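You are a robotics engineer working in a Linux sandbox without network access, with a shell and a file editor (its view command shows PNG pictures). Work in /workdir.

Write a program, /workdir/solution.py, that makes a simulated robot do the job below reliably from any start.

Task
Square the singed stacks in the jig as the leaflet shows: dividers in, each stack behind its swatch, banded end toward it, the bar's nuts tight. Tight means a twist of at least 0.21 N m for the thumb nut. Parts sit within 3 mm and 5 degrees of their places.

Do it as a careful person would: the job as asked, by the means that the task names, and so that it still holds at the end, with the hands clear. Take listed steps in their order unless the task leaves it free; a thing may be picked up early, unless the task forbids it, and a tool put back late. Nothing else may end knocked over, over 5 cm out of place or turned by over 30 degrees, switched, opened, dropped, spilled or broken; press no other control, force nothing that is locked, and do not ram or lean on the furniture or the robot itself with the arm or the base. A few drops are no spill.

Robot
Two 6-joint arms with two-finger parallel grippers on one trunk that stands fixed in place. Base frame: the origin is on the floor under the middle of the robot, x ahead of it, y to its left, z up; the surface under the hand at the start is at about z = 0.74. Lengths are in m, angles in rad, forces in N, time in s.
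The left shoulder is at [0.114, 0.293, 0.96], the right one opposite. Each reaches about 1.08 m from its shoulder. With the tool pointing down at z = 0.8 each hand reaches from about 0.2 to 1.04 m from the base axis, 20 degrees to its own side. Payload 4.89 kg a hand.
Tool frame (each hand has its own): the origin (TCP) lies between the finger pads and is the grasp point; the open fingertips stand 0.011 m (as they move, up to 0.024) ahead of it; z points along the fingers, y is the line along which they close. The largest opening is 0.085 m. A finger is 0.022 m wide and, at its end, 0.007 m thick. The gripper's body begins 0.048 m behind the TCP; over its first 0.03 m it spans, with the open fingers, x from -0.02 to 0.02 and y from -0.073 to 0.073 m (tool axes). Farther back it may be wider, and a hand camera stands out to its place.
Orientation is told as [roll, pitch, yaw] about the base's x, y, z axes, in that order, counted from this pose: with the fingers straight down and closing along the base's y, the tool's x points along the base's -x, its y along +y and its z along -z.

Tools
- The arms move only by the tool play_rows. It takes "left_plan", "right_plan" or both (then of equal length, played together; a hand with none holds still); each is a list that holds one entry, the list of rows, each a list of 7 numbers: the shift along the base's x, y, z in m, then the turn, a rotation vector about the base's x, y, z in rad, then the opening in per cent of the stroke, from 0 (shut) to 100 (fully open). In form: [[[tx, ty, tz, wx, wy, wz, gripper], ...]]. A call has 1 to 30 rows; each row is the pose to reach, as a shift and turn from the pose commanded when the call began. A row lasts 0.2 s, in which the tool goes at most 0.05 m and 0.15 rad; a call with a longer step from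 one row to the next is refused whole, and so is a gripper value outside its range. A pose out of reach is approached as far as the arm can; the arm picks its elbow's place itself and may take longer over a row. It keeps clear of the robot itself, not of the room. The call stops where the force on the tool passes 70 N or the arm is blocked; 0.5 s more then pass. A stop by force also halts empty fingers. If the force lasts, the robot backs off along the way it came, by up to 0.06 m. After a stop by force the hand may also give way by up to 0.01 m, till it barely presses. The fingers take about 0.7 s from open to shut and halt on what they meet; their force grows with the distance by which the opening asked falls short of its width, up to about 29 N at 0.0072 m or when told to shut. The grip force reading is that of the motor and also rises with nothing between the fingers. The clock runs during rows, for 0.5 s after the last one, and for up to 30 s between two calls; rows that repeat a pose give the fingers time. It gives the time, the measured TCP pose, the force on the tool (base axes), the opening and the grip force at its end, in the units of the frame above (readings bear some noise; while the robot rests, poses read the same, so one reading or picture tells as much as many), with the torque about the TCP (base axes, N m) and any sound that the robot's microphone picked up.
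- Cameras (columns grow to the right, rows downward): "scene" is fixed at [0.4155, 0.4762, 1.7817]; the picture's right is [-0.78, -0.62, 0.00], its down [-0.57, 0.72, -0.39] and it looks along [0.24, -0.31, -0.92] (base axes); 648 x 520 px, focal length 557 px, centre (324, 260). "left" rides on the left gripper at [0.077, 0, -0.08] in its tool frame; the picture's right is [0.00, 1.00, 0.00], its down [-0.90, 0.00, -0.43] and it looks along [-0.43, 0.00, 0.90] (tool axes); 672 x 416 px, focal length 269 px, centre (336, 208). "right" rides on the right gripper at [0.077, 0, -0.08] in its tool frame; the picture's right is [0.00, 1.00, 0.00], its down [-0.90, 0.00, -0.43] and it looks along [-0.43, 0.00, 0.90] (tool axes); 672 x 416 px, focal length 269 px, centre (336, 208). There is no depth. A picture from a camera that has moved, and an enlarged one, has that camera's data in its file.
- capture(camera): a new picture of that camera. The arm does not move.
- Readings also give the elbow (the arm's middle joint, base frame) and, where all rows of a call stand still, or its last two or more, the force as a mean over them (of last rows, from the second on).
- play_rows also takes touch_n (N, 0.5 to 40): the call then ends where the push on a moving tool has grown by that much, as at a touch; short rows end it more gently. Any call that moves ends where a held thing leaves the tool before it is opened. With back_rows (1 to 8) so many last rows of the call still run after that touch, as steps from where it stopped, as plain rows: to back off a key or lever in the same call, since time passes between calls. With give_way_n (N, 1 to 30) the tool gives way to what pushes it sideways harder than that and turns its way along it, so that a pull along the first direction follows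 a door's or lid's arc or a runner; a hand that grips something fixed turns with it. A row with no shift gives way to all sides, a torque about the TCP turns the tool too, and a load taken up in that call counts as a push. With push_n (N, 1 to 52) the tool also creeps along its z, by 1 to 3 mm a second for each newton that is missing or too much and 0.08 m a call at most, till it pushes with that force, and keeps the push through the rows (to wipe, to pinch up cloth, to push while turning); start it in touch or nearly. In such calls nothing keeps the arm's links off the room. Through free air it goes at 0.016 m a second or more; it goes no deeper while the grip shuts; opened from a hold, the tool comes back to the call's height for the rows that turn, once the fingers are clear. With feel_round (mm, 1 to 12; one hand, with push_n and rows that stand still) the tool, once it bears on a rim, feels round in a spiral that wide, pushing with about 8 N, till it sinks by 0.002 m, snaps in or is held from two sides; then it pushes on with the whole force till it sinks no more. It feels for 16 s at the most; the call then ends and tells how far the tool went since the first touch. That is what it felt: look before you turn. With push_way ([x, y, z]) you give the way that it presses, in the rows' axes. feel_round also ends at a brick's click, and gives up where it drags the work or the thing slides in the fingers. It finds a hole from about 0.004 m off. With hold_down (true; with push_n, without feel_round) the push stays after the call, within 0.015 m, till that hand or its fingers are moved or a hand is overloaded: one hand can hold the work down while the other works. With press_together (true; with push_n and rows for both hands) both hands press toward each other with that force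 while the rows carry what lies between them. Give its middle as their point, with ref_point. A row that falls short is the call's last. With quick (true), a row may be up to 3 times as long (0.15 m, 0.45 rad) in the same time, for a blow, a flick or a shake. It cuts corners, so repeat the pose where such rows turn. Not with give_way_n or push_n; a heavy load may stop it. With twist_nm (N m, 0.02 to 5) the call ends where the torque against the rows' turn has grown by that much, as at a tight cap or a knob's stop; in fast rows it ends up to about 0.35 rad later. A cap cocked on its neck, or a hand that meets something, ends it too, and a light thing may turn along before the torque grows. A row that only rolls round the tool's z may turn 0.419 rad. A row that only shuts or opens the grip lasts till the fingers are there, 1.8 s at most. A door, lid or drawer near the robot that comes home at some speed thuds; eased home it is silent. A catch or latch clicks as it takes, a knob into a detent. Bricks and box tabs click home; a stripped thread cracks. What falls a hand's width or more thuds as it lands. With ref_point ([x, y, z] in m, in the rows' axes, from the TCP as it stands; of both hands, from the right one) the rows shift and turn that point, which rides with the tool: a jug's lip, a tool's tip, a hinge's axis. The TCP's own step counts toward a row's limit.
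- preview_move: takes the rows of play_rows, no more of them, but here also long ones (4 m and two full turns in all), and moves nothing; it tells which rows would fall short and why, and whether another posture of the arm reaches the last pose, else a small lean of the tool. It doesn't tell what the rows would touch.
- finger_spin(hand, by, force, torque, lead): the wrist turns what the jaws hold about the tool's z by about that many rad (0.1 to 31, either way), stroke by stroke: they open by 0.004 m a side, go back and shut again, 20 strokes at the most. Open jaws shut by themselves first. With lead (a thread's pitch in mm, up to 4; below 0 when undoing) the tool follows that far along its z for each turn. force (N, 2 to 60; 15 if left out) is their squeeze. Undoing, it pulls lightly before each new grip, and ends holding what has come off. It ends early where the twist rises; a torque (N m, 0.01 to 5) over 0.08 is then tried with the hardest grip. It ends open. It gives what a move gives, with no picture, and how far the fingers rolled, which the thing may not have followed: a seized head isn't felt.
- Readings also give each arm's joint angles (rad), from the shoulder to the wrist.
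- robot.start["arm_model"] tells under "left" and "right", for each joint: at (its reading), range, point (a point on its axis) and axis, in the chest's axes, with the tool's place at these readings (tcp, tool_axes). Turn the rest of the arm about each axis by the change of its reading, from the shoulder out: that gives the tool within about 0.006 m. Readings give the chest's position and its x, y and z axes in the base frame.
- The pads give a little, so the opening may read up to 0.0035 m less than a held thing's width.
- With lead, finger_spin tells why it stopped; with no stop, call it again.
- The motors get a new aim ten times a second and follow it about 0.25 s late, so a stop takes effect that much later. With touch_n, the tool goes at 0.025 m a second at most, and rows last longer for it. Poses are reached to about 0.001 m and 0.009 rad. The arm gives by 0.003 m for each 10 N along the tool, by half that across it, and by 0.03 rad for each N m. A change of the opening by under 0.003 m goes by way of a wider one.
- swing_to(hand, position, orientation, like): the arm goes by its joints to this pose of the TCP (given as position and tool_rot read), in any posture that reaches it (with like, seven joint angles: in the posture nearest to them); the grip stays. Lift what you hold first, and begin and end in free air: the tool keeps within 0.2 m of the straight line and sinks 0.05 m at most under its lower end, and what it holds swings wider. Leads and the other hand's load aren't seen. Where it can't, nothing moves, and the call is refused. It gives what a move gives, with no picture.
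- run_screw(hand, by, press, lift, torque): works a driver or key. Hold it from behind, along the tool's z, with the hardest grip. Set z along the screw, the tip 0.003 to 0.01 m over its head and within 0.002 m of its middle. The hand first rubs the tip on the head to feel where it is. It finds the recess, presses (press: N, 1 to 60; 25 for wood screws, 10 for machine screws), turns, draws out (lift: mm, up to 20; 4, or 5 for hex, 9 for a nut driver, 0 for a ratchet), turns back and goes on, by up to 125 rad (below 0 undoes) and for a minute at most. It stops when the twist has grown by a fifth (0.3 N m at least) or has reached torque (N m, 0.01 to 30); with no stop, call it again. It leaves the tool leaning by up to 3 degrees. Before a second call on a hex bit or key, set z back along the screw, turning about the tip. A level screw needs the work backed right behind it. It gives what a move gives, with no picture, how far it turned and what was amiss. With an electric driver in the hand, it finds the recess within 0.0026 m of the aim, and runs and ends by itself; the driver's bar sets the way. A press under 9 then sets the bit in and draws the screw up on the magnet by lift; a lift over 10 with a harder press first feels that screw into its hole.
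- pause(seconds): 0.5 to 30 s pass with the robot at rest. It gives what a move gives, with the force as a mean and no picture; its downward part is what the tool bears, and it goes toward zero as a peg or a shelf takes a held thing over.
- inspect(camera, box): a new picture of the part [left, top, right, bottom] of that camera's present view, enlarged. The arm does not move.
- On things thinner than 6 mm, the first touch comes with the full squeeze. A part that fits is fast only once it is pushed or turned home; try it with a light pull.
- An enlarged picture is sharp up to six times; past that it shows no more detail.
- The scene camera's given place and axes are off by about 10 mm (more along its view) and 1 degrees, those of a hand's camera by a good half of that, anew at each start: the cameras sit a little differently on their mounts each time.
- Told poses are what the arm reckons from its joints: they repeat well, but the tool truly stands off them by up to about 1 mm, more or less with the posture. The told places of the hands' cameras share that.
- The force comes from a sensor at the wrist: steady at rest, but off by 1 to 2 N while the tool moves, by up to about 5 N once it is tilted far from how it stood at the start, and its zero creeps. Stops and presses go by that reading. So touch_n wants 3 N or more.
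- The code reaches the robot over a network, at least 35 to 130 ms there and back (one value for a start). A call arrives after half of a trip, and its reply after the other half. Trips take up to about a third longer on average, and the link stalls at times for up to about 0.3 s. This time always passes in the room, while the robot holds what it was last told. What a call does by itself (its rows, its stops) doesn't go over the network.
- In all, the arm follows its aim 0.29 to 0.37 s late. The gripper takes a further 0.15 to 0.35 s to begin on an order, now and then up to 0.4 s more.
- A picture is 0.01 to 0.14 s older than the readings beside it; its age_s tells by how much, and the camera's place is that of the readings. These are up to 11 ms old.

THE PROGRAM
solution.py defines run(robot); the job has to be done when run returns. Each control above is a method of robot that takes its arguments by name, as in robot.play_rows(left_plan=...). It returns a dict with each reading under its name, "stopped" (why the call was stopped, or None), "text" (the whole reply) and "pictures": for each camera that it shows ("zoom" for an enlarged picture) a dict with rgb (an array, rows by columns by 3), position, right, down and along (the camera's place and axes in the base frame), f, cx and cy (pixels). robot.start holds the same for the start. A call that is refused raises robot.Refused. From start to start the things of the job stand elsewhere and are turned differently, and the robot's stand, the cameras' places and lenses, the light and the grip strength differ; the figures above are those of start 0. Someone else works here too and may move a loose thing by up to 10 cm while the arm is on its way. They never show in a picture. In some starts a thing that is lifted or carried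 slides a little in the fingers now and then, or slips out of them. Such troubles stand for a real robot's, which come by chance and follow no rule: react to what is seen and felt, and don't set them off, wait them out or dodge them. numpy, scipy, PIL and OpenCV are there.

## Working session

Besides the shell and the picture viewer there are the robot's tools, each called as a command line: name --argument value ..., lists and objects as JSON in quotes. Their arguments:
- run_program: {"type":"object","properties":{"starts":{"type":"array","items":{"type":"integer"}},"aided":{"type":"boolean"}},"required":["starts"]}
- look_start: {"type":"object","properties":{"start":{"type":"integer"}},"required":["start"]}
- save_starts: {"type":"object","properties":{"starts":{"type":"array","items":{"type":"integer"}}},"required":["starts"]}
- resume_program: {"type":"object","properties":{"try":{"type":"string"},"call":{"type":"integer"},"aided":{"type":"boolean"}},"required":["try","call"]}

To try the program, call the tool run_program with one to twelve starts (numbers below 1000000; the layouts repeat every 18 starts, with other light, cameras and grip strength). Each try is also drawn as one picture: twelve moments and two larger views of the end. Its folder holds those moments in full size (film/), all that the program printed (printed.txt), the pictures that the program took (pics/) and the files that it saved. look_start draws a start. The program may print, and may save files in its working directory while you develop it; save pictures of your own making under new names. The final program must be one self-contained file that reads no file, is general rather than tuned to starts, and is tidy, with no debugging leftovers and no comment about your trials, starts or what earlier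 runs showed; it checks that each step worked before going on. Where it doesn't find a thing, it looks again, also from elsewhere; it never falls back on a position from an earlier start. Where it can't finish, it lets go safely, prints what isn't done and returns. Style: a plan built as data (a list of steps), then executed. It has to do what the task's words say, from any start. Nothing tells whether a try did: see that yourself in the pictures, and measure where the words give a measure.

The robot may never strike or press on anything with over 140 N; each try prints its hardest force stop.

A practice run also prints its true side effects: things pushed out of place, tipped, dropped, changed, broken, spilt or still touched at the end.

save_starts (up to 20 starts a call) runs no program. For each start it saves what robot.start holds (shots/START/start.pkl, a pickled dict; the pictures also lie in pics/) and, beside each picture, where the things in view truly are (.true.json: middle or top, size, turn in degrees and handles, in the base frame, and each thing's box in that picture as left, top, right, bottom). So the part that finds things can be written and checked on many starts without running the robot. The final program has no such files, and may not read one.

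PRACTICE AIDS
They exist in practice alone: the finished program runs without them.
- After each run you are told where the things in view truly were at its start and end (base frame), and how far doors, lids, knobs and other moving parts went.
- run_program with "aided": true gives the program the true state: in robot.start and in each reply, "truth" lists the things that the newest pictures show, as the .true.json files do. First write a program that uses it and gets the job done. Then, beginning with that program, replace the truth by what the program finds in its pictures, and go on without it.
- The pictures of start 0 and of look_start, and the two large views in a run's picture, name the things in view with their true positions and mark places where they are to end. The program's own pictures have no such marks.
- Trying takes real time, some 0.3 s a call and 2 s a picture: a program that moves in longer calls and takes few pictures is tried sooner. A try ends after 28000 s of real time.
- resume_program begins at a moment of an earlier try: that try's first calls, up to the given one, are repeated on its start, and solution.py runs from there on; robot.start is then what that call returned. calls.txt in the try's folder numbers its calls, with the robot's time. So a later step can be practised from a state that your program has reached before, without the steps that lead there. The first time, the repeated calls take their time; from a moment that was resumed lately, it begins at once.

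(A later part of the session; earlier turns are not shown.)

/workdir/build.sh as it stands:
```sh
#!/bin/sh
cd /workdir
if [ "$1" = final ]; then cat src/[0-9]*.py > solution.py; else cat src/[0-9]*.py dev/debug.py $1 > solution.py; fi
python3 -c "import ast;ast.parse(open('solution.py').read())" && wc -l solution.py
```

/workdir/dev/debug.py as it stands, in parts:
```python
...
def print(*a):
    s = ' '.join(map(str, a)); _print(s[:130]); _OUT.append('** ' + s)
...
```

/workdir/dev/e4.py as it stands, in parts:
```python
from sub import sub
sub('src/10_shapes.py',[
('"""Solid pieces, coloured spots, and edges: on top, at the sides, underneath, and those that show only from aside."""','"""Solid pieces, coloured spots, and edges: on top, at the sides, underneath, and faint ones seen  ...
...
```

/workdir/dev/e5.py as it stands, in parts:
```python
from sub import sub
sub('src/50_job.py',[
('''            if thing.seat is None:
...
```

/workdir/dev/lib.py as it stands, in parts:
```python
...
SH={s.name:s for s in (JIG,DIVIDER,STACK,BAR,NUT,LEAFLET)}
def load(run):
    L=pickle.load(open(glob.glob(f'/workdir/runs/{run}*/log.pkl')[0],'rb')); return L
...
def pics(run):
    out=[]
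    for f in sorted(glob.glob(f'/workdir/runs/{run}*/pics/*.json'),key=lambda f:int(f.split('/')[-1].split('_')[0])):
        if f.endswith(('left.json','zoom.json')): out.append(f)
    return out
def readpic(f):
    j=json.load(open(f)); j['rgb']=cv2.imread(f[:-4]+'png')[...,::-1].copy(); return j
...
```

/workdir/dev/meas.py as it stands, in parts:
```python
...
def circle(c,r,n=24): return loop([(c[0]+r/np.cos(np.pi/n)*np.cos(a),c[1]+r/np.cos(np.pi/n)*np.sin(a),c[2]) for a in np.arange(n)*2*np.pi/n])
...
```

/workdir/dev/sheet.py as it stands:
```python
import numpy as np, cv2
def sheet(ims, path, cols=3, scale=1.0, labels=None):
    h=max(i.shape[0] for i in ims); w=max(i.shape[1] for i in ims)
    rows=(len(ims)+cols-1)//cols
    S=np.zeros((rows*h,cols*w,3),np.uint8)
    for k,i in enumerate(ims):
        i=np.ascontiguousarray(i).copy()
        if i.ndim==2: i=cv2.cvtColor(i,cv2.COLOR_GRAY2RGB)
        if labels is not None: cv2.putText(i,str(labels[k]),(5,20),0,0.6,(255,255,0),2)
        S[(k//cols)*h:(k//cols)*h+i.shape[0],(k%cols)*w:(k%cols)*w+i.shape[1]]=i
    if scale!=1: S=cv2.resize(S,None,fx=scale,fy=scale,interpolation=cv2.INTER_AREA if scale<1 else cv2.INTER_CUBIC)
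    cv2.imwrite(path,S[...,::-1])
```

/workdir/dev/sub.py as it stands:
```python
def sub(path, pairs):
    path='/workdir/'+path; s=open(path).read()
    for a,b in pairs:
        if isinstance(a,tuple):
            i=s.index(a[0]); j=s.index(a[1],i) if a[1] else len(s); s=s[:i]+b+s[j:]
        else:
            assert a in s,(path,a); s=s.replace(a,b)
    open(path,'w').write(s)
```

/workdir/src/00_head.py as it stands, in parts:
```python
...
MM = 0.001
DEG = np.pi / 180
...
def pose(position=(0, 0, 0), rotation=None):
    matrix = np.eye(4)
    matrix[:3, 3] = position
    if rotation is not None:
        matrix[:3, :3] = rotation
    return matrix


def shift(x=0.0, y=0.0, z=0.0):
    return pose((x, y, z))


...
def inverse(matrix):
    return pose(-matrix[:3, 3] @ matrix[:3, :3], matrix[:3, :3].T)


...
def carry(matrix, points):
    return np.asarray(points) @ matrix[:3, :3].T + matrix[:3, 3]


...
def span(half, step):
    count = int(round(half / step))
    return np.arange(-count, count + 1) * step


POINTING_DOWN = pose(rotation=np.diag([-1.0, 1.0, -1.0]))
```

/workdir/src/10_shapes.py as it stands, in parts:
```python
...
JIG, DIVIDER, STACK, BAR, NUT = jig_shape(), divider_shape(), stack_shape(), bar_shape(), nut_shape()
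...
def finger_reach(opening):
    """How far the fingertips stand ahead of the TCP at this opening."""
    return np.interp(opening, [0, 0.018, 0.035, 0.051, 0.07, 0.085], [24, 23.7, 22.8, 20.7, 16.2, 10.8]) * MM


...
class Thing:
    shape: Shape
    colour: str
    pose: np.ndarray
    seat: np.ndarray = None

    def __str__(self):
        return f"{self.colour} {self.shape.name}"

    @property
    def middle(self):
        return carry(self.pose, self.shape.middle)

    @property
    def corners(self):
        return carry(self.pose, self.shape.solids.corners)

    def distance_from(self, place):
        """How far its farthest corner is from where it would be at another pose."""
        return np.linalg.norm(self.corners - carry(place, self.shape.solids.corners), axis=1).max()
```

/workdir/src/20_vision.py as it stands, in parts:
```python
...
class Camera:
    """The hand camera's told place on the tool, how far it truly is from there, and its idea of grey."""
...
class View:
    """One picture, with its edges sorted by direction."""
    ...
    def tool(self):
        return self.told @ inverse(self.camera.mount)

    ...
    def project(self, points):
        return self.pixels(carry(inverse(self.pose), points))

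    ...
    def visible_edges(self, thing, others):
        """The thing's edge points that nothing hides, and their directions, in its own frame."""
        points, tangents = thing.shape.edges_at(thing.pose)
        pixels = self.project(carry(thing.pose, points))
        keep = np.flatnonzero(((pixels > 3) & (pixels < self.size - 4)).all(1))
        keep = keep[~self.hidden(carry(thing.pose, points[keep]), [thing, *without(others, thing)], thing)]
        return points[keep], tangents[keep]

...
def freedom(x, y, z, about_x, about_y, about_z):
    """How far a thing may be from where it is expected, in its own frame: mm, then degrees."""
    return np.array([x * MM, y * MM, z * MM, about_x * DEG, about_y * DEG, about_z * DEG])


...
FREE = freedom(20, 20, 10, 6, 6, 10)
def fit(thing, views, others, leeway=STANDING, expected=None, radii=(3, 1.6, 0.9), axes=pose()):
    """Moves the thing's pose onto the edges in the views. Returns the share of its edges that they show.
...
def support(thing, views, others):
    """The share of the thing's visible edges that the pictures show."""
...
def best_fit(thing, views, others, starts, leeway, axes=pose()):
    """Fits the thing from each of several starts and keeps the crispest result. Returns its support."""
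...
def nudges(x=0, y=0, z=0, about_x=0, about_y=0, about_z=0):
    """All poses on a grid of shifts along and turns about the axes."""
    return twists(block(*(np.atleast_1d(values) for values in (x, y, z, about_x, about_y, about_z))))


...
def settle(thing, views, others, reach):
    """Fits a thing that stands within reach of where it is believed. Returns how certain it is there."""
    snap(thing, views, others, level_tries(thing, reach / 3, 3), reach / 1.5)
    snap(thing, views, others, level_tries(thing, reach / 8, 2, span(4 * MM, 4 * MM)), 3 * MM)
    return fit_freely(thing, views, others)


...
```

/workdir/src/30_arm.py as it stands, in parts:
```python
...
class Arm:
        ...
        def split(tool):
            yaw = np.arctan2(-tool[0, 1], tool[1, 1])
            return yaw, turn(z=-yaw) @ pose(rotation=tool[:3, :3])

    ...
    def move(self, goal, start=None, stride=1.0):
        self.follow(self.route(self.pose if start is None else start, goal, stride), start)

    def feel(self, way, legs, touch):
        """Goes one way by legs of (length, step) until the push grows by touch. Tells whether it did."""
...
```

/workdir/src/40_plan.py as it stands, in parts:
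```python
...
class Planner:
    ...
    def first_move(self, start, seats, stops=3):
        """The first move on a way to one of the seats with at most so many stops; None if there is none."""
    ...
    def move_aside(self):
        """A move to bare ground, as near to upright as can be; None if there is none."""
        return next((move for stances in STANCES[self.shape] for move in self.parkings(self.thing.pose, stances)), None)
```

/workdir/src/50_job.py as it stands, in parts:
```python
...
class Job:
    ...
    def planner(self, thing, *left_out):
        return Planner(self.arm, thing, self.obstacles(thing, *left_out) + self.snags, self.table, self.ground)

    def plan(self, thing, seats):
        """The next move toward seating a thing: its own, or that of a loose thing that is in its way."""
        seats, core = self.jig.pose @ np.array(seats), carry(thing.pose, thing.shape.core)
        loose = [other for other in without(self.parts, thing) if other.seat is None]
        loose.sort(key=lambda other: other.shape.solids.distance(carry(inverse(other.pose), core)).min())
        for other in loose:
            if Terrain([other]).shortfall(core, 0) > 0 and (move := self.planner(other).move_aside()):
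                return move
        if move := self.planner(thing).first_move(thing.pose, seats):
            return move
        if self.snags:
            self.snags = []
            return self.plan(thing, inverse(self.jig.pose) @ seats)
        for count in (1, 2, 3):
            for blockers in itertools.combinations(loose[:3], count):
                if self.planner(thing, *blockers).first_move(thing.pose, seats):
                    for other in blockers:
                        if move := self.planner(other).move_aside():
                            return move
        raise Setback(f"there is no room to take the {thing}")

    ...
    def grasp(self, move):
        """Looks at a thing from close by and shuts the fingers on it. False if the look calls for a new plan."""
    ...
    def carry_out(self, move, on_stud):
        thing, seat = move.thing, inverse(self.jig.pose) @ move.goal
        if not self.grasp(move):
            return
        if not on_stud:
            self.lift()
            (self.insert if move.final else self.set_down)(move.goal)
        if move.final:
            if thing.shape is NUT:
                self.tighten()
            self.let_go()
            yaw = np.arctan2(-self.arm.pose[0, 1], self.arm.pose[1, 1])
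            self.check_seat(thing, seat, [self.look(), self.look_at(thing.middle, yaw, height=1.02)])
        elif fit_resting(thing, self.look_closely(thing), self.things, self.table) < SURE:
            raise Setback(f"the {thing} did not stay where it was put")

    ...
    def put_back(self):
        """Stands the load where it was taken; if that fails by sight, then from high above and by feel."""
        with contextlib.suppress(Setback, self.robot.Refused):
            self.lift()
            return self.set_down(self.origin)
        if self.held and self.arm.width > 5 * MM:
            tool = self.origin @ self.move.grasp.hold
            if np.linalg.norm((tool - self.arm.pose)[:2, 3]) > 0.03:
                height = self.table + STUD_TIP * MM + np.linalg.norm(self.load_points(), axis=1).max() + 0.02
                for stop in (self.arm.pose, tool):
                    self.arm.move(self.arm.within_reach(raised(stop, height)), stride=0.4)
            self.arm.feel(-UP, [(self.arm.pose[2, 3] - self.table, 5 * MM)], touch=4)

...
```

View /workdir/runs/028_start58/film.png

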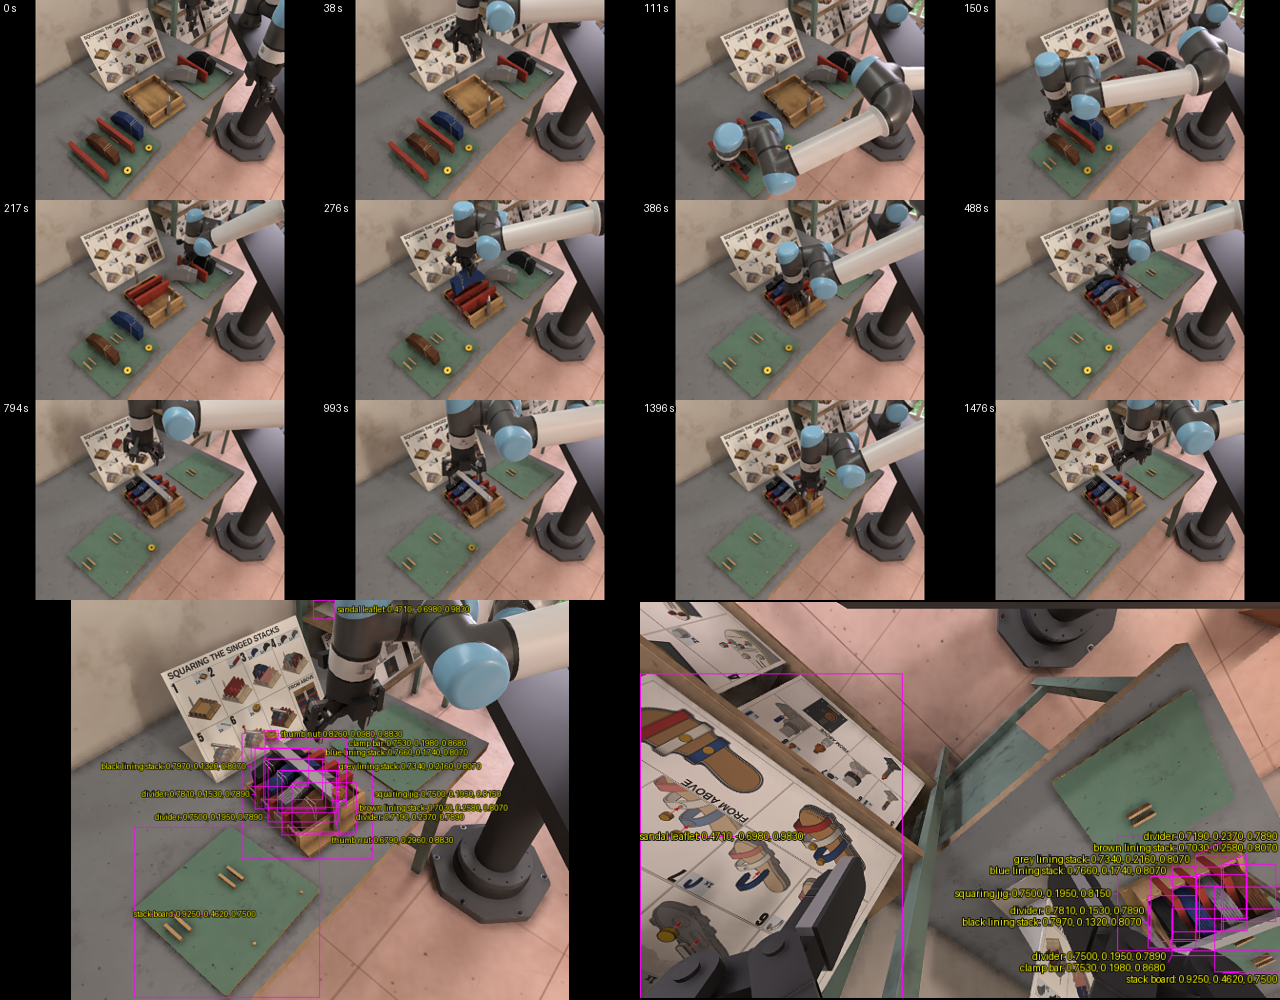

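```bash
cd /workdir/dev; python3 - <<'EOF'
from lib import *
for run in ('028_start54','028_start56','028_start58'):
    P=pics(run); out=[]
    for k,f in enumerate(P):
        j=json.load(open(f)); out.append((k,f.split('/')[-1][:-5],np.round(np.array(j['position'])*1e3).astype(int).tolist()))
    print(run,len(P)); print(' '.join(f'{k}:{p[0]},{p[1]},{p[2]}{"z" if "zoom" in n else ""}' for k,n,p in out[-(42 if run[-2:]!='58' else 70):]))
EOF
```

```text
028_start54 82
40:732,312,1010 41:732,311,977 42:722,292,1113 43:532,79,1006 44:532,78,976 45:708,162,1024 46:708,161,1023 47:708,161,989 48:682,118,1112 49:803,325,1141z 50:666,207,1154z 51:701,31,1140z 52:344,-44,960 53:344,-42,888 54:683,222,1004 55:682,222,994 56:690,217,1112 57:836,627,960 58:835,626,890 59:836,194,1002 60:816,185,1011 61:803,183,1108 62:711,527,960 63:501,382,1230 64:741,480,1231 65:676,172,1230 66:370,24,1229 67:461,170,1230 68:803,324,1140z 69:667,206,1154z 70:701,32,1140z 71:728,636,1140z 72:632,447,1155z 73:746,270,1139z 74:803,325,1140z 75:667,207,1154z 76:701,30,1140z 77:656,441,960 78:656,440,892 79:566,246,1003 80:571,216,1015 81:583,221,1112
028_start56 107
65:732,76,1009 66:766,40,1112 67:643,-11,996 68:641,-12,959 69:684,197,1007 70:685,195,1016 71:686,195,978 72:683,198,1112 73:820,300,1139z 74:682,186,1154z 75:711,9,1140z 76:353,-42,960 77:353,-42,889 78:704,105,1003 79:704,104,1006 80:704,104,996 81:710,110,1113 82:859,642,959 83:859,641,891 84:807,313,1001 85:774,278,1013 86:767,276,1106 87:732,550,961 88:501,382,1231 89:741,480,1230 90:675,172,1231 91:369,23,1230 92:461,170,1230 93:820,301,1140z 94:683,187,1154z 95:711,9,1140z 96:743,660,1140z 97:653,468,1154z 98:772,293,1139z 99:820,302,1140z 100:682,186,1154z 101:712,10,1140z 102:678,456,960 103:677,456,891 104:606,35,1002 105:697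,146,1015 106:692,132,1112
028_start58 122
52:706,46,1140z 53:340,-7,960 54:339,-7,889 55:709,257,1006 56:709,259,1008 57:707,259,996 58:712,251,1112 59:844,637,960 60:844,635,891 61:800,169,1002 62:801,170,1012 63:786,166,1108 64:754,542,960 65:753,542,890 66:655,364,1001 67:653,364,1036 68:502,381,1230 69:741,480,1230 70:675,171,1230 71:371,24,1230 72:462,170,1229 73:803,340,1140z 74:670,220,1154z 75:706,44,1140z 76:758,651,1140z 77:668,462,1154z 78:784,286,1139z 79:803,339,1140z 80:669,220,1154z 81:706,45,1140z 82:836,436,960 83:837,441,893 84:749,241,993 85:748,241,1027 86:846,436,873 87:501,382,1229 88:741,480,1231 89:675,172,1230 90:370,23,1231 91:462,169,1229 92:803,340,1139z 93:670,219,1154z 94:707,44,1140z 95:758,652,1140z 96:665,462,1154z 97:783,286,1140z 98:803,340,1140z 99:670,220,1153z 100:706,44,1140z 101:750,394,960 102:754,394,893 103:502,381,1230 104:741,480,1230 105:674,171,1230 106:370,24,1230 107:462,169,1231 108:804,340,1139z 109:670,219,1154z 110:706,44,1140z 111:842,603,1140z 112:738,419,1154z 113:843,236,1140z 114:804,339,1140z 115:670,220,1154z 116:707,43,1140z 117:801,352,960 118:800,352,892 119:633,234,1005 120:708,224,1014 121:704,236,1112
```

```bash
cd /workdir/dev; python3 - <<'EOF'
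from lib import *
def g(run,k):
    im=readpic(pics(run)[k])['rgb']; im=cv2.resize(im,(448,277),interpolation=cv2.INTER_AREA); cv2.putText(im,f'{run[-2:]}:{k}',(4,16),0,0.55,(255,255,0),2); return im
rows=[[g('028_start54',k) for k in (62,72,77)],[g('028_start56',k) for k in (87,97,102)],[g('028_start58',k) for k in (64,65,66)],[g('028_start58',k) for k in (82,83,84)],[g('028_start58',k) for k in (101,102,112)]]
cv2.imwrite('../tmp/v.png',np.vstack([np.hstack(r) for r in rows])[...,::-1])
EOF
```

```text
(no output)
```

View /workdir/tmp/v.png

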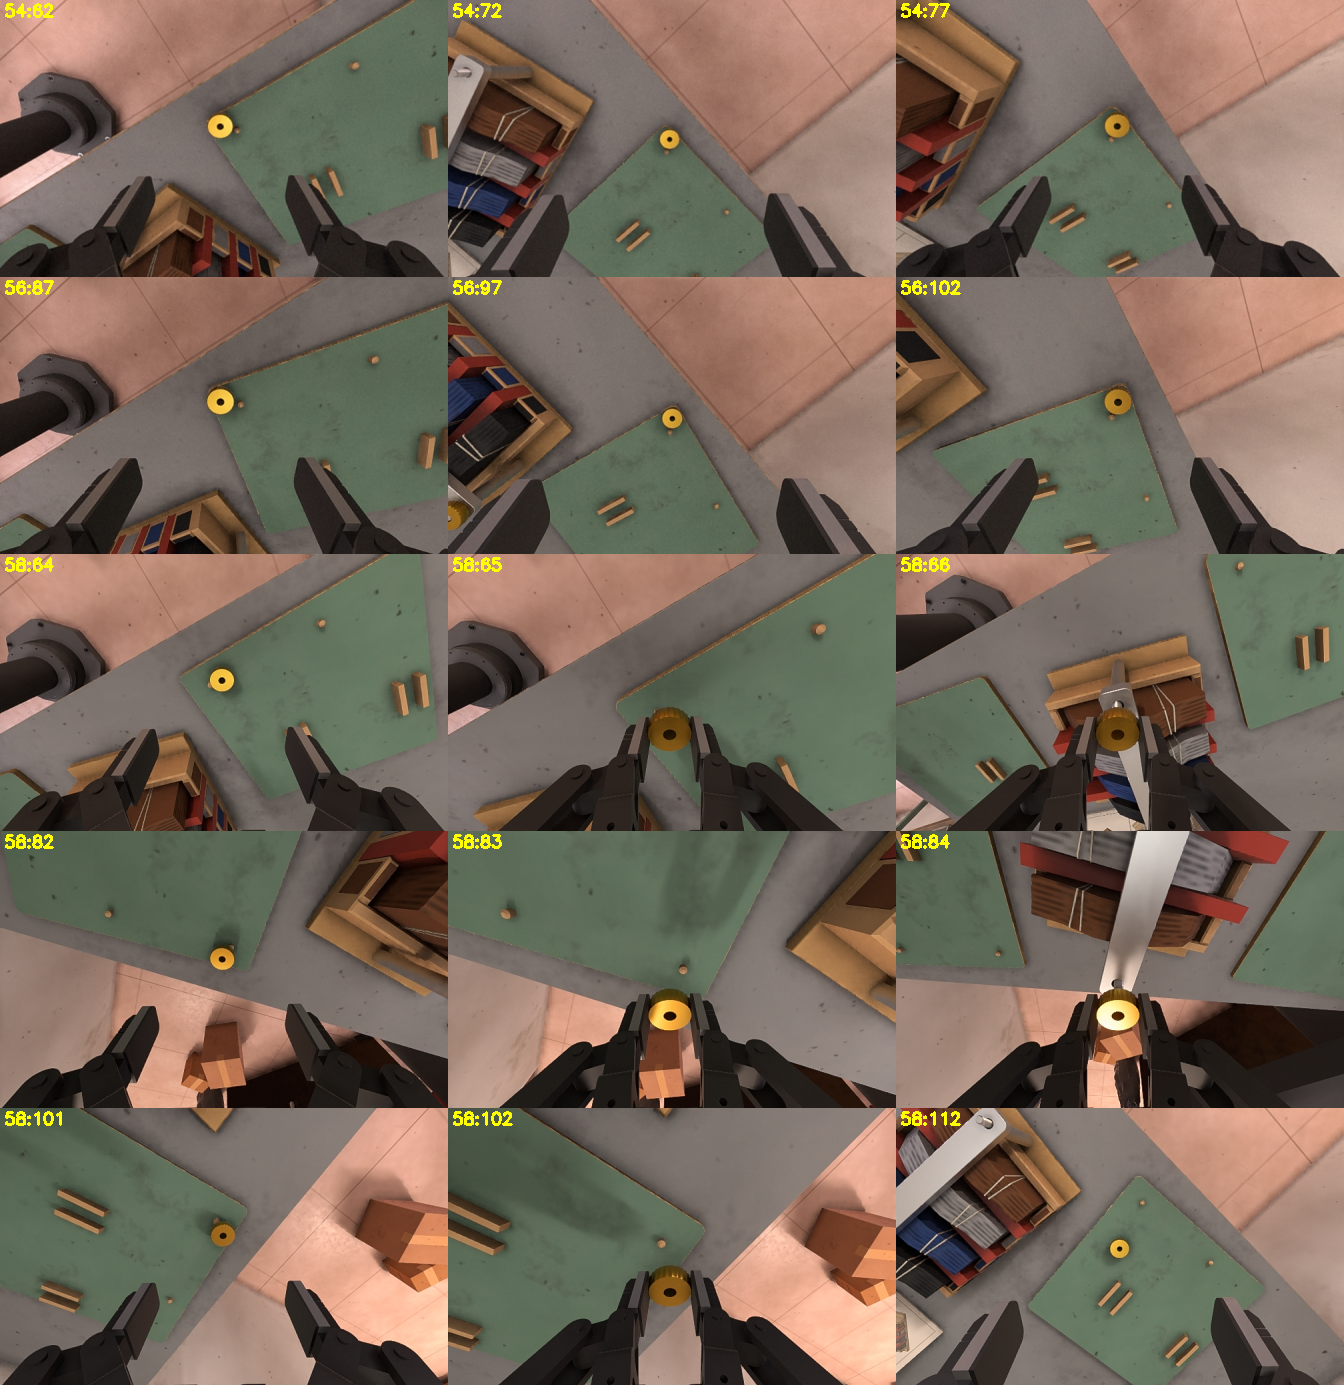

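```bash
cd /workdir/dev; cat t30.py; timeout 500 python3 t30.py 028_start58 | tail -15; cat ../src/40_plan.py
```

```text
from lib import *
for run in sys.argv[1:]:
    job,P=survey_job(run)
    print(run,'jig',job.jig.pose[:3,3]*1e3,heading(job.jig.pose)/DEG,job.jig.pose[2,:2]/DEG,'err',untwist(job.camera.error)/freedom(1,1,1,1,1,1),'grey',job.camera.grey)
    print('  sup',np.array([support(job.jig,[v],job.things) for v in job.V]),'grain',np.round([v.grain for v in job.V[:11:3]],4)*1e3)
    pickle.dump((job.camera.mount,job.camera.error,job.camera.grey,[(t.shape.name,t.colour,t.pose) for t in job.things]),open(f'../tmp/{run}.pkl','wb'))
028_start58 jig [749.83 193.2  741.25] 126.59791302913834 [-0.05  0.05] err [ 1.71 -0.24 -4.05 -0.04 -0.11  0.86] grey [123. 113. 107.]
  sup [0.81 0.8  0.77 0.81 0.69 0.82 0.79 0.82 0.81 0.84 0.8 ] grain [3.6 5.7 4.8 3.5]
# -------------------------------------------------------- grasps and moves

@dataclass
class Grasp:
    """The tool's pose in a thing's frame, the thing's width there, and what speaks against the grasp.

    lever runs from where the pads touch to the centre of mass, in breadths of that contact.
    blindness counts only where the grasp is to seat the thing.
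    """
    hold: np.ndarray
    width: float
    lever: np.ndarray
    cost: float
    blindness: float = np.inf

    def hand(self, play):
        return hand_points(round(self.width / MM), round(min(self.width + play, Arm.STROKE) / MM))


PAD = block(span(10 * MM, 2 * MM), [0], -np.arange(1, 38, 2) * MM)
SIDEWAYS = pose(rotation=[[0, 0, -1], [-1, 0, 0], [0, 1, 0]])
HEADINGS = nudges(about_z=np.arange(0, 360, 30) * DEG)
HEFT = {DIVIDER: 0.35, STACK: 0.6, BAR: 0.6, NUT: 0.0}
BLINDNESS = {DIVIDER: 1.5, STACK: 1.5, BAR: 0.0}
# Where the fingers can span a thing's height: slopes in degrees and places along it in mm.
CROSSINGS = {DIVIDER: ([0], span(90, 10)), STACK: ([13, 17, 21], np.arange(-56, -20, 4)), BAR: ([0], span(60, 20))}


def grasp_at(shape, tips, width, touching):
    """The grasp with the fingertips at this pose and these points of the pads on the thing."""
    mass = shape.middle + ((0, -7.5 * MM, 3 * MM) if shape is STACK else 0)
    contact = touching.mean(0)
    breadth = 2 * np.linalg.norm(touching - contact, axis=1).mean()
    bare = 1 - len(touching) / len(PAD)
    return Grasp(tips @ shift(z=-finger_reach(width)), width, (mass - contact) / breadth, 3.5 * bare)


def blindness(shape, hold):
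    """How poorly the hand's camera would see where a held thing ends."""
    points, tangents = shape.outline
    ends = points[(np.abs(tangents[:, 0]) > 0.9) & (np.abs(np.abs(points[:, 1]) - 0.105) < 0.025)]
    eye = np.array([77, 0, -80]) * MM
    sights = carry(inverse(hold), ends) - eye
    angles = np.arctan2(sights[:, 0], sights[:, 2]) / DEG
    slant = unit(ends[angles.argmax()] - carry(hold, eye))[1]
    return BLINDNESS[shape] * ((1 if angles.max() > 8 else min(1, 1.5 * slant ** 2)) + 0.2 * (angles.min() < -60))


def thickness_grasps(shape):
    """Grasps across the thickness: from above and, where the underside differs, from below."""
    sides = [pose(), about(shape.middle, turn(x=np.pi))][:2 - shape.reversible]
    leans = [lean * DEG for lean in span(70, 5) if abs(lean) >= 40 or lean % 10 == 0]
    for side, y in itertools.product(sides, span(shape.high[1] - 14 * MM, 6 * MM)):
        column = block([0], [y], np.arange(0, 0.12, 0.5 * MM))
        top = column[shape.solids.distance(carry(side, column)) < 1e-6][:, 2].max()
        for lean, half_turn in itertools.product(leans, (0, 1)):
            depths = [12 * (1 - np.cos(lean)) - 11 * np.sin(abs(lean))] if shape is BAR else [0, 5, 10, 15, 20, 25]
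            for depth in depths:
                tips = (side @ shift(0, y, top - depth * MM) @ turn(x=lean) @ turn(z=(half_turn + 0.5) * np.pi)
                        @ POINTING_DOWN @ shift(z=12 * MM))
                touching = carry(tips, PAD)[shape.solids.distance(carry(tips, PAD)) < 0]
                if len(touching) >= 40:
                    grasp = grasp_at(shape, tips, 2 * shape.high[0], touching)
                    grasp.blindness = blindness(shape, grasp.hold)
                    yield grasp


def height_grasps(shape):
    """Grasps across the height, for a thing that lies on its side."""
    half, leans = shape.high[0], np.array([0, 15, 30, 35, 40, 45, 50, 55, -15, -30, -35, -40, -45, -50, -55]) * DEG
    for slope, place, lean, side in itertools.product(*CROSSINGS[shape], leans, (1, -1)):
        outline = carry(turn(x=-slope * DEG), shape.edges[0])
        for depth, half_turn in itertools.product(np.arange(2 * half - 3.5 * MM, 9 * MM, -3 * MM), (0, 1)):
            tips = (shift(side * (half - depth + 11 * MM * np.sin(abs(lean))), place * MM)
                    @ turn(z=lean + (side < 0) * np.pi) @ SIDEWAYS @ turn(z=half_turn * np.pi))
            touching = carry(tips, PAD)[np.abs(carry(tips, PAD)[:, 0]) < half]
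            between = outline[np.abs(outline[:, 1] - touching[:, 1].mean()) < np.ptp(touching[:, 1]) / 2 + 2.5 * MM, 2]
            width, centred = np.ptp(between), turn(x=slope * DEG) @ shift(z=(between.min() + between.max()) / 2)
            if width < Arm.STROKE - 3.5 * MM:
                grasp = grasp_at(shape, centred @ tips, width, carry(centred, touching))
                grasp.cost += max(width - 76 * MM, 0) / (3 * MM)
                yield grasp


def nut_grasps():
    """Grasps across the rim, of which only those from above can screw it on, and grasps across the faces."""
    axis = block([0], [0], np.linspace(HUB * MM, NUT.high[2], 12))
    leans = [180] + [side * lean for side in (-1, 1) for lean in (*range(15, 180, 15), 35, 55, 125, 145)]
    for yaw in np.arange(0, 360, 15) * DEG:
        centred = shift(*axis.mean(0)) @ turn(z=yaw)
        for lean, aside, deep in [(0, 0, 7), *itertools.product(leans, (-5, 0, 5), (0, 3, 6))]:
            tips = centred @ turn(y=lean * DEG) @ POINTING_DOWN @ shift(aside * MM, 0, deep * MM)
            x, _, z = carry(inverse(tips), axis).T
            held = np.mean((np.abs(x) < 11 * MM) & (z < 0))
            if held > 0.4:
                hold = tips @ shift(z=-finger_reach(29 * MM))
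                yield Grasp(hold, 29 * MM, np.zeros(3), 3 * (1 - held), np.inf if lean else 0)
        for side, deep in itertools.product((0, np.pi), (-2 * MM, 3 * MM, 8 * MM)):
            tips = shift(*NUT.middle) @ turn(z=yaw) @ SIDEWAYS @ turn(z=side) @ shift(z=deep)
            yield Grasp(tips @ shift(z=-finger_reach(NUT.high[2])), NUT.high[2], np.zeros(3), 1.5 - 100 * deep)


@functools.lru_cache
def grasps(shape):
    return list(nut_grasps() if shape is NUT else itertools.chain(thickness_grasps(shape), height_grasps(shape)))


class Ground:
    """Where the table or a board is bare, going by colour, within an outline that is known to lie on the table."""

    STEP = 5 * MM

    def __init__(self, views, things, outline, table):
        self.origin = outline.min_bound - 2 * self.STEP
        self.grid = np.dstack(np.meshgrid(*(np.arange(low, high + 2 * self.STEP, self.STEP)
                                            for low, high in zip(self.origin, outline.max_bound)), indexing="ij"))
        self.inside = depth_inside(outline, self.grid)
        self.room, self.level = np.zeros((2, *self.inside.shape))
        depths = [cv2.erode(view.depths(things), np.ones((7, 7))) for view in views]
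        for colour, level in (("grey", table), ("green", table + BOARD)):
            points, votes = np.dstack([self.grid, np.full(self.inside.shape, level)]), 0
            for view, in_front in zip(views, depths):
                rows, columns, shown = view.spot(carry(inverse(view.pose), points), in_front)
                votes = votes + shown * (view.likeness(colour)[rows, columns] - 0.6)
            bare = (votes > 0) & (self.inside > 0)
            self.room[bare] = cv2.distanceTransform(np.uint8(bare), cv2.DIST_L2, 3)[bare] * self.STEP
            self.level[bare] = level

    def places(self, shape, stance):
        """Poses in which a shape in this stance has bare ground under it, and how unsafe each is."""
        points = carry(stance, shape.skin)
        centring = shift(*-carry(stance, shape.middle)[:2], -points[:, 2].min())
        foot = carry(centring, points[points[:, 2] < points[:, 2].min() + GUIDES])
        spots = np.dstack([self.grid, self.level])[::4, ::4][self.room[::4, ::4] > 15 * MM]
        places = (twists(np.c_[spots, 0 * spots])[:, None] @ HEADINGS).reshape(-1, 4, 4)
        cells = np.rint((carry_each(places, foot[::3])[..., :2] - self.origin) / self.STEP).astype(int)
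        under = tuple(np.clip(cells, 0, np.array(self.room.shape) - 1).transpose(2, 0, 1))
        room, inside = self.room[under].min(1), self.inside[under].min(1)
        costs = np.maximum(1 - room / (25 * MM), 0) + 2 * np.maximum(1 - inside / 0.1, 0)
        return (places @ centring @ stance)[room > 9 * MM], costs[room > 9 * MM]


@dataclass
class Move:
    """Taking a thing by a grasp to a goal: its seat (final), or a place to stand for a while."""
    thing: Thing
    grasp: Grasp
    goal: np.ndarray
    cost: float
    final: bool


MARGIN_COST = {6: 0, 4: 0.2, 2: 0.7, 1: 2.0, 0: np.inf}
PLAY_TO_TAKE, PLAY_TO_LEAVE, STAND_OFF = 9 * MM, 5 * MM, 0.09
# How a thing may be set down on its way to its seat, from the last stop to the first: upright, on end or tipping, flat.
STANCES = {
    DIVIDER: [[pose()], [turn(x=90 * DEG), turn(x=-90 * DEG)], [turn(y=90 * DEG), turn(y=-90 * DEG)]],
    STACK: [[pose()], [turn(x=86.1 * DEG)], [turn(y=90 * DEG), turn(y=-90 * DEG)]],
    BAR: [[pose()], [turn(y=45 * DEG), turn(y=-45 * DEG)]],
    NUT: [[pose()], turn(x=90 * DEG) @ HEADINGS, [turn(x=np.pi)]],
}


class Planner:
    """Finds the moves of one thing among obstacles."""

    def __init__(self, arm, thing, obstacles, table, ground):
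        self.arm, self.thing, self.shape, self.table, self.ground = arm, thing, thing.shape, table, ground
        self.terrain, self.grasps = Terrain(obstacles), grasps(thing.shape)
        self.approaches = np.array([grasp.hold[:3, 2] for grasp in self.grasps])
        self.torques = np.cross([grasp.hold[:3, 1] for grasp in self.grasps], [grasp.lever for grasp in self.grasps])

    def stance_costs(self, place):
        """For each grasp, how awkward the hand's lean and the load's pull on the pads are with the thing here."""
        leans = np.arccos(np.clip(-self.approaches @ place[2, :3], -1, 1)) / DEG
        pulls = HEFT[self.shape] * np.abs(self.torques @ place[2, :3]) ** 1.5
        return np.where(leans < 72, (leans / 40) ** 2 + pulls, np.inf) / 2

    def suits(self, place, grasp):
        """Whether the hand keeps clear of the thing itself and of what it rests on."""
        thing, tool, hand = Thing(self.shape, "", place), place @ grasp.hold, grasp.hand(PLAY_TO_TAKE)
        floor = min(thing.corners[:, 2].min(), self.table + GUIDES)
        return (carry(tool, hand)[:, 2].min() > floor + 1.2 * MM
                and self.shape.solids.distance(carry(grasp.hold, HAND_BODY)).min() > 5 * MM
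                and (upright(place) or Terrain([thing]).shortfall(carry(tool @ shift(z=-STAND_OFF), hand), 6) < 0))

    def room_cost(self, place, grasp, play):
        """How tight it is for the arm to work the fingers with the thing at this pose, and to come and go."""
        tool = place @ grasp.hold
        path = [tool] if upright(place) else [tool @ shift(z=-back) for back in np.linspace(0, STAND_OFF, 5)]
        if carry(tool, HAND_BODY)[:, 2].min() < self.table + GUIDES + 3 * MM:
            return np.inf
        if not all(self.arm.reaches(stop) for stop in (tool, path[-1], shift(z=0.13) @ tool)):
            return np.inf
        spare, _, links = self.arm.posture(tool)
        balls = (links[:, None] + JOINT_BALL).reshape(-1, 3)
        if self.terrain.shortfall(balls, 6) > 0 or balls[:, 2].min() < self.table + GUIDES:
            return np.inf
        hand = carry_each(np.array(path), grasp.hand(play)).reshape(-1, 3)
        return MARGIN_COST[self.terrain.margin(hand)] + max(0, 1 - spare / 0.015)

    def moves(self, start, goals, goal_costs, final):
        """Moves from a start to goals of one stance, the handiest first."""
        if not len(goals):
            return []
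        costs = np.array([grasp.cost + (grasp.blindness if final else 0) for grasp in self.grasps])
        costs += self.stance_costs(start) + self.stance_costs(goals[0])
        found, bound = [], np.inf
        for cost, grasp in ((costs[index], self.grasps[index]) for index in np.argsort(costs)):
            if cost >= bound:
                break
            cost += min(self.room_cost(start, grasp, PLAY_TO_TAKE), 1 + self.room_cost(start, grasp, PLAY_TO_LEAVE)) \
                if self.suits(start, grasp) else np.inf
            if cost < bound and self.suits(goals[0], grasp):
                for goal, goal_cost in zip(goals, goal_costs):
                    total = cost + goal_cost + self.room_cost(goal, grasp, PLAY_TO_LEAVE)
                    total += 0.05 * np.linalg.norm(rotvec(inverse(start) @ goal))
                    found.append(Move(self.thing, grasp, goal, total, final))
                    bound = min(bound, total if final else total - goal_cost - 0.7)
        return sorted([move for move in found if move.cost < np.inf], key=lambda move: move.cost)

    def parkings(self, start, stances):
        """Moves from a start to bare ground, in any of the stances."""
        found = []
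        for stance in stances if self.ground else []:
            places, costs = self.ground.places(self.shape, stance)
            if len(places):
                points = carry_each(places, self.shape.skin[::7])
                costs += sum(0.7 * (self.terrain.shortfall(points, margin) > 0) for margin in (25, 50))
                costs += np.where(self.terrain.shortfall(points, 12) > 0, np.inf, 0)
                costs += 2 * np.linalg.norm(places[:, :2, 3] - start[:2, 3], axis=1)
                costs += 10 * np.maximum(np.linalg.norm(places[:, :2, 3] - self.arm.base[:2], axis=1) - 0.75, 0)
                best = np.argsort(costs)[:min(240, np.isfinite(costs).sum())]
                found += self.moves(start, places[best], costs[best], final=False)
        return sorted(found, key=lambda move: move.cost)

    def first_move(self, start, seats, stops=3):
        """The first move on a way to one of the seats with at most so many stops; None if there is none."""
        direct = self.moves(start, seats, np.zeros(len(seats)), final=True)
        if direct:
            return direct[0]
        for later_stops, stances in enumerate(STANCES[self.shape][:stops]):
            for move in self.parkings(start, stances)[:12:2]:
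                tipping = self.shape is BAR and later_stops
                if tipping or self.first_move(move.goal, seats, later_stops):
                    return move
        return None

    def move_aside(self):
        """A move to bare ground, as near to upright as can be; None if there is none."""
        return next((move for stances in STANCES[self.shape] for move in self.parkings(self.thing.pose, stances)), None)
```

```bash
cd /workdir/dev; cat > t40.py <<'EOF'
from lib import *
run='028_start58'; P=pics(run); mount,err,grey,T=pickle.load(open(f'../tmp/{run}.pkl','rb')); cam=Camera(mount,err,grey)
things=[Thing(SH[n],c,p) for n,c,p in T]; table=things[0].pose[2,3]
nuts=[t for t in things if t.shape is NUT]; nut=min(nuts,key=lambda t:t.middle[0])
print('survey',nut.middle*1e3,nut.pose[:3,2])
V=lambda k,w=0.0852:View(readpic(P[k]),cam,w)
ims=[]
def crop(v,t,r=45,k=4):
    c=v.project(t.middle).astype(int); im=cv2.resize(v.rgb,None,fx=k,fy=k,interpolation=cv2.INTER_CUBIC)
    for u in (v.project(carry(t.pose,v.visible_edges(t,[])[0]))+.5)*k: cv2.circle(im,(int(u[0]),int(u[1])),1,(255,0,0),-1)
    return cv2.getRectSubPix(im,(2*r*k,2*r*k),tuple(map(float,c*k)))
for ks in ((76,77,78),(95,96,97)):
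    vs=[V(k) for k in ks]; t=replace(nut); settle(t,vs,[],15*MM); c=replace(t); fit(c,vs,[],FREE,axes=shift(*NUT.middle))
    print(ks,t.middle*1e3,t.pose[:3,2],'free',c.middle*1e3,c.pose[:3,2]/DEG,support(c,vs,[]),support(t,vs,[]),'table',table*1e3)
    ims+=[crop(v,c,40) for v in vs[:2]]
for k in (65,66,83,84,102):
    v=V(k,0.029); hold=shift(z=11*MM)@POINTING_DOWN@shift(z=7*MM-finger_reach(0.029)); t=Thing(NUT,'brass',v.tool@inverse(hold))
    s=best_fit(t,[v],[],v.tool@nudges(x=span(6*MM,3*MM),z=span(6*MM,3*MM),about_y=span(10*DEG,10*DEG))@inverse(hold),freedom(15,1,15,0.3,10,0.3),hold)
    ih=inverse(v.tool)@t.pose; print(k,round(s,2),carry(ih,NUT.middle)*1e3,ih[:3,2]/DEG,'tool z',v.tool[:3,2]/DEG); ims.append(crop(v,t,40))
cv2.imwrite('../tmp/v.png',np.vstack([np.hstack(ims[:4]),np.hstack(ims[4:8])])[...,::-1])
EOF
python3 t40.py
```

```text
survey [777.46 468.81 757.23] [0. 0. 1.]
(76, 77, 78) [765.58 468.54 758.93] [-0.  0.  1.] free [765.73 467.75 759.02] [-1.03  5.51 57.02] 0.9861111044883728 0.9642857313156128 table 741.248400996202
(95, 96, 97) [764.62 468.97 759.09] [-0.  0.  1.] free [765.02 468.39 759.09] [-2.87  4.39 57.05] 1.0 0.9484127163887024 table 741.248400996202
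65 0.93 [ 3.72 -0.49 17.37] [ -0.5    0.02 -57.29] tool z [  0.42   0.03 -57.29]
66 0.91 [ 3.7  -0.47 17.33] [ -0.26   0.01 -57.3 ] tool z [ -0.42  -0.21 -57.29]
83 0.96 [ 0.4  -0.37 18.06] [ -6.16   0.02 -56.96] tool z [ -0.18  -0.07 -57.3 ]
84 1.0 [ 0.57 -0.39 17.94] [ -6.4    0.02 -56.94] tool z [ -5.     3.78 -56.95]
102 0.93 [-0.03 -0.37 19.26] [ -6.76   0.02 -56.9 ] tool z [ -0.31  -0.23 -57.29]
```

View /workdir/tmp/v.png

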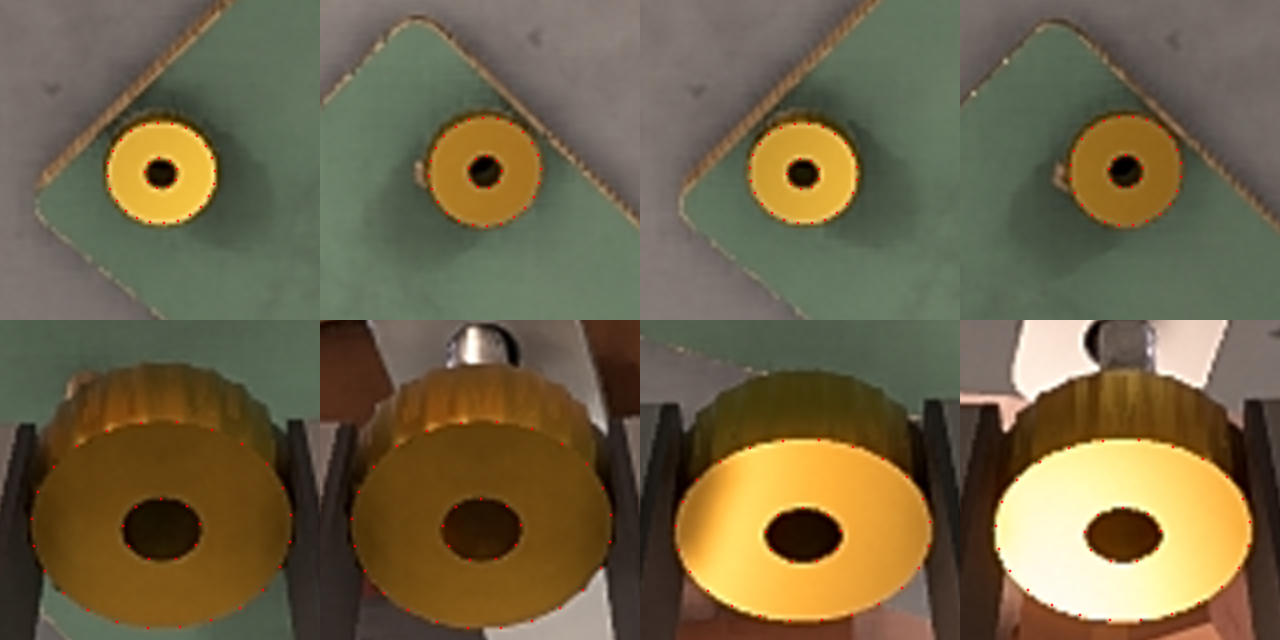

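```bash
cd /workdir; python3 - <<'EOF'
L=[l.split() for l in open('runs/028_start58/calls.txt')]
pi=[i for i,l in enumerate(L) if l[-1] in('capture','inspect')]
a,b=pi[63],pi[67]
print(' | '.join(f'{l[0]} {l[1]} {l[-1][:4]}' for l in L[a:b+1]))
EOF
ls runs/028_start58/film
```

```text
216 728.8 capt | 217 730.2 play | 218 731.8 play | 219 736.8 play | 220 738.7 play | 221 741.1 play | 222 741.4 capt | 223 747.2 play | 224 747.4 capt | 225 748.9 play | 226 750.5 play | 227 752.9 play | 228 753.0 capt | 229 759.2 play | 230 760.2 play | 231 762.5 play | 232 765.0 play | 233 767.4 play | 234 769.3 play | 235 773.6 play | 236 773.7 capt
00_0s.png
01_38s.png
02_111s.png
03_150s.png
04_217s.png
05_276s.png
06_386s.png
07_488s.png
08_794s.png
09_993s.png
10_1396s.png
11_1476s.png
```

```bash
cd /workdir/dev && python3 - <<'EOF'
from sub import sub
sub('src/10_shapes.py',[('''    seat: np.ndarray = None

''','''    seat: np.ndarray = None
    put_backs: int = 0

''')])
sub('src/50_job.py',[
('''        """The next move toward seating a thing: its own, or that of a loose thing that is in its way."""
''','''        """The next move toward seating a thing: its own, or that of a loose thing that is in its way.

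        A thing that had to be put back twice may stand badly there, so it first goes to bare ground.
        """
'''),
('''        if move := self.planner(thing).first_move(thing.pose, seats):
            return move
        if self.snags:''','''        if thing.put_backs > 1 and (move := self.planner(thing).move_aside()):
            return move
        if move := self.planner(thing).first_move(thing.pose, seats):
            return move
        if self.snags:'''),
('''        if not self.grasp(move):
            return
''','''        if not self.grasp(move):
            return
        if not move.final:
            thing.put_backs = 0
'''),
('''from high above and by feel."""
''','''from high above and by feel."""
        self.held.put_backs += 1
'''),
])
EOF
cat resume.py; cat c.py; grep -n "^== " ../runs/027_start45/log.txt | tail -5; grep -n "^== " ../runs/023_start44/log.txt | tail -5
```

```text
import sys,pickle,glob,os,base64
run,k=sys.argv[1],int(sys.argv[2])
A=pickle.load(open(glob.glob(f'/workdir/runs/{run}*/states.pkl')[0],'rb')); S=dict(A[k],first=A['first'])
open('/workdir/dev/x.py','w').write(f"import base64\n_RESUME=base64.b64decode({base64.b64encode(pickle.dumps(S))!r})\n"+'\n'.join(sys.argv[3:])+'\n')
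os.system('/workdir/build.sh dev/x.py'); print('call',S['calls'],S['kind'])
CHAOS=(('stack',),0.4,0)
_insert = Job.insert; _OFF = [5, -7, 11]
def _ins(job, goal):
    if job.held.shape is DIVIDER and _OFF:
        d = _OFF.pop(); _p(f'** CHAOS offset {d}'); goal = goal @ shift(y=d * MM)
    _insert(job, goal)
Job.insert = _ins
234:== plan at call 146
265:== plan at call 165
309:== plan at call 190
340:== plan at call 209
378:== plan at call 232
274:== plan at call 174
331:== plan at call 208
357:== recover at call 221
429:== plan at call 272
464:== plan at call 296
```

```bash
cd /workdir && python3 dev/resume.py 027_start45 165 "_ins0 = Job.insert; _CNT = {}" "def _ins(job, goal):" "    k = job.held.shape.name; _CNT[k] = _CNT.get(k, 0) + 1" "    if _CNT[k] <= 2: raise Setback('chaos ' + k)" "    _ins0(job, goal)" "Job.insert = _ins" && tail -8 solution.py | cut -c1-100
```

```text
2273 solution.py
call 165 plan
import base64
_RESUME=base64.b64decode(b'gASVAR4BAAAAAAB9lCiMBGtpbmSUjARwbGFulIwFY2FsbHOUS6WMA2NhbZSMFm51bXB5Ll9jb
_ins0 = Job.insert; _CNT = {}
def _ins(job, goal):
    k = job.held.shape.name; _CNT[k] = _CNT.get(k, 0) + 1
    if _CNT[k] <= 2: raise Setback('chaos ' + k)
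    _ins0(job, goal)
Job.insert = _ins
```

resume_program --try "027_start45" --call 165

```text
start 45: the program ran to its end; ended at 2406 s after 627 calls; force stops 0; side effects: none; picture: runs/029_start45/film.png
truly, at the start (base frame, m): squaring jig middle [0.761, 0.226, 0.815], turned -135.0 degrees; black lining stack middle [0.488, 0.033, 0.802], turned -134.0 degrees; blue lining stack middle [0.852, 0.42, 0.802], turned -138.0 degrees; grey lining stack middle [0.563, 0.13, 0.802], turned 53.0 degrees; brown lining stack middle [0.959, 0.517, 0.802], turned -138.0 degrees; divider middle [1.013, 0.565, 0.784], turned -138.0 degrees; divider middle [0.902, 0.466, 0.784], turned -138.0 degrees; divider middle [0.523, 0.075, 0.784], turned -127.0 degrees; clamp bar middle [0.408, -0.029, 0.756], turned -37.0 degrees; thumb nut middle [0.864, 0.622, 0.757], turned 132.0 degrees; thumb nut middle [0.746, 0.54, 0.758], turned 128.0 degrees; divider board middle [0.475, 0.061, 0.75], turned -127.0 degrees; squaring leaflet middle [0.884, -0.036, 0.873], turned -134.0 degrees
truly, at the end (base frame, m): squaring jig middle [0.761, 0.227, 0.815], turned -135.0 degrees; black lining stack middle [0.817, 0.282, 0.807], turned -135.0 degrees; blue lining stack middle [0.78, 0.245, 0.807], turned -135.0 degrees; grey lining stack middle [0.743, 0.208, 0.807], turned -135.0 degrees; brown lining stack middle [0.705, 0.171, 0.807], turned -135.0 degrees; divider middle [0.798, 0.263, 0.789], turned -135.0 degrees; divider middle [0.761, 0.226, 0.789], turned -135.0 degrees; divider middle [0.724, 0.189, 0.789], turned -135.0 degrees; clamp bar middle [0.758, 0.228, 0.868], turned -135.0 degrees; thumb nut middle [0.845, 0.316, 0.883],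 turned 169.0 degrees; thumb nut middle [0.671, 0.143, 0.883], turned 107.0 degrees; sandal leaflet middle [0.471, -0.627, 0.983], turned -135.0 degrees; squaring leaflet middle [0.884, -0.036, 0.873], turned -134.0 degrees; divider board middle [0.475, 0.061, 0.75], turned -127.0 degrees
grey stack behind its swatch: chaos stack
grey stack behind its swatch: chaos stack
clamp bar onto the studs: chaos bar
clamp bar onto the studs: chaos bar
thumb nuts tight: the brass nut is not where it was
thumb nuts tight: chaos nut
thumb nuts tight: chaos nut
thumb nuts tight: the fingers did not close on the brass nut as they should
thumb nuts tight: the fingers met something on their way to the brass nut
thumb nuts tight: the brass nut is not where it was
All steps are done.
```

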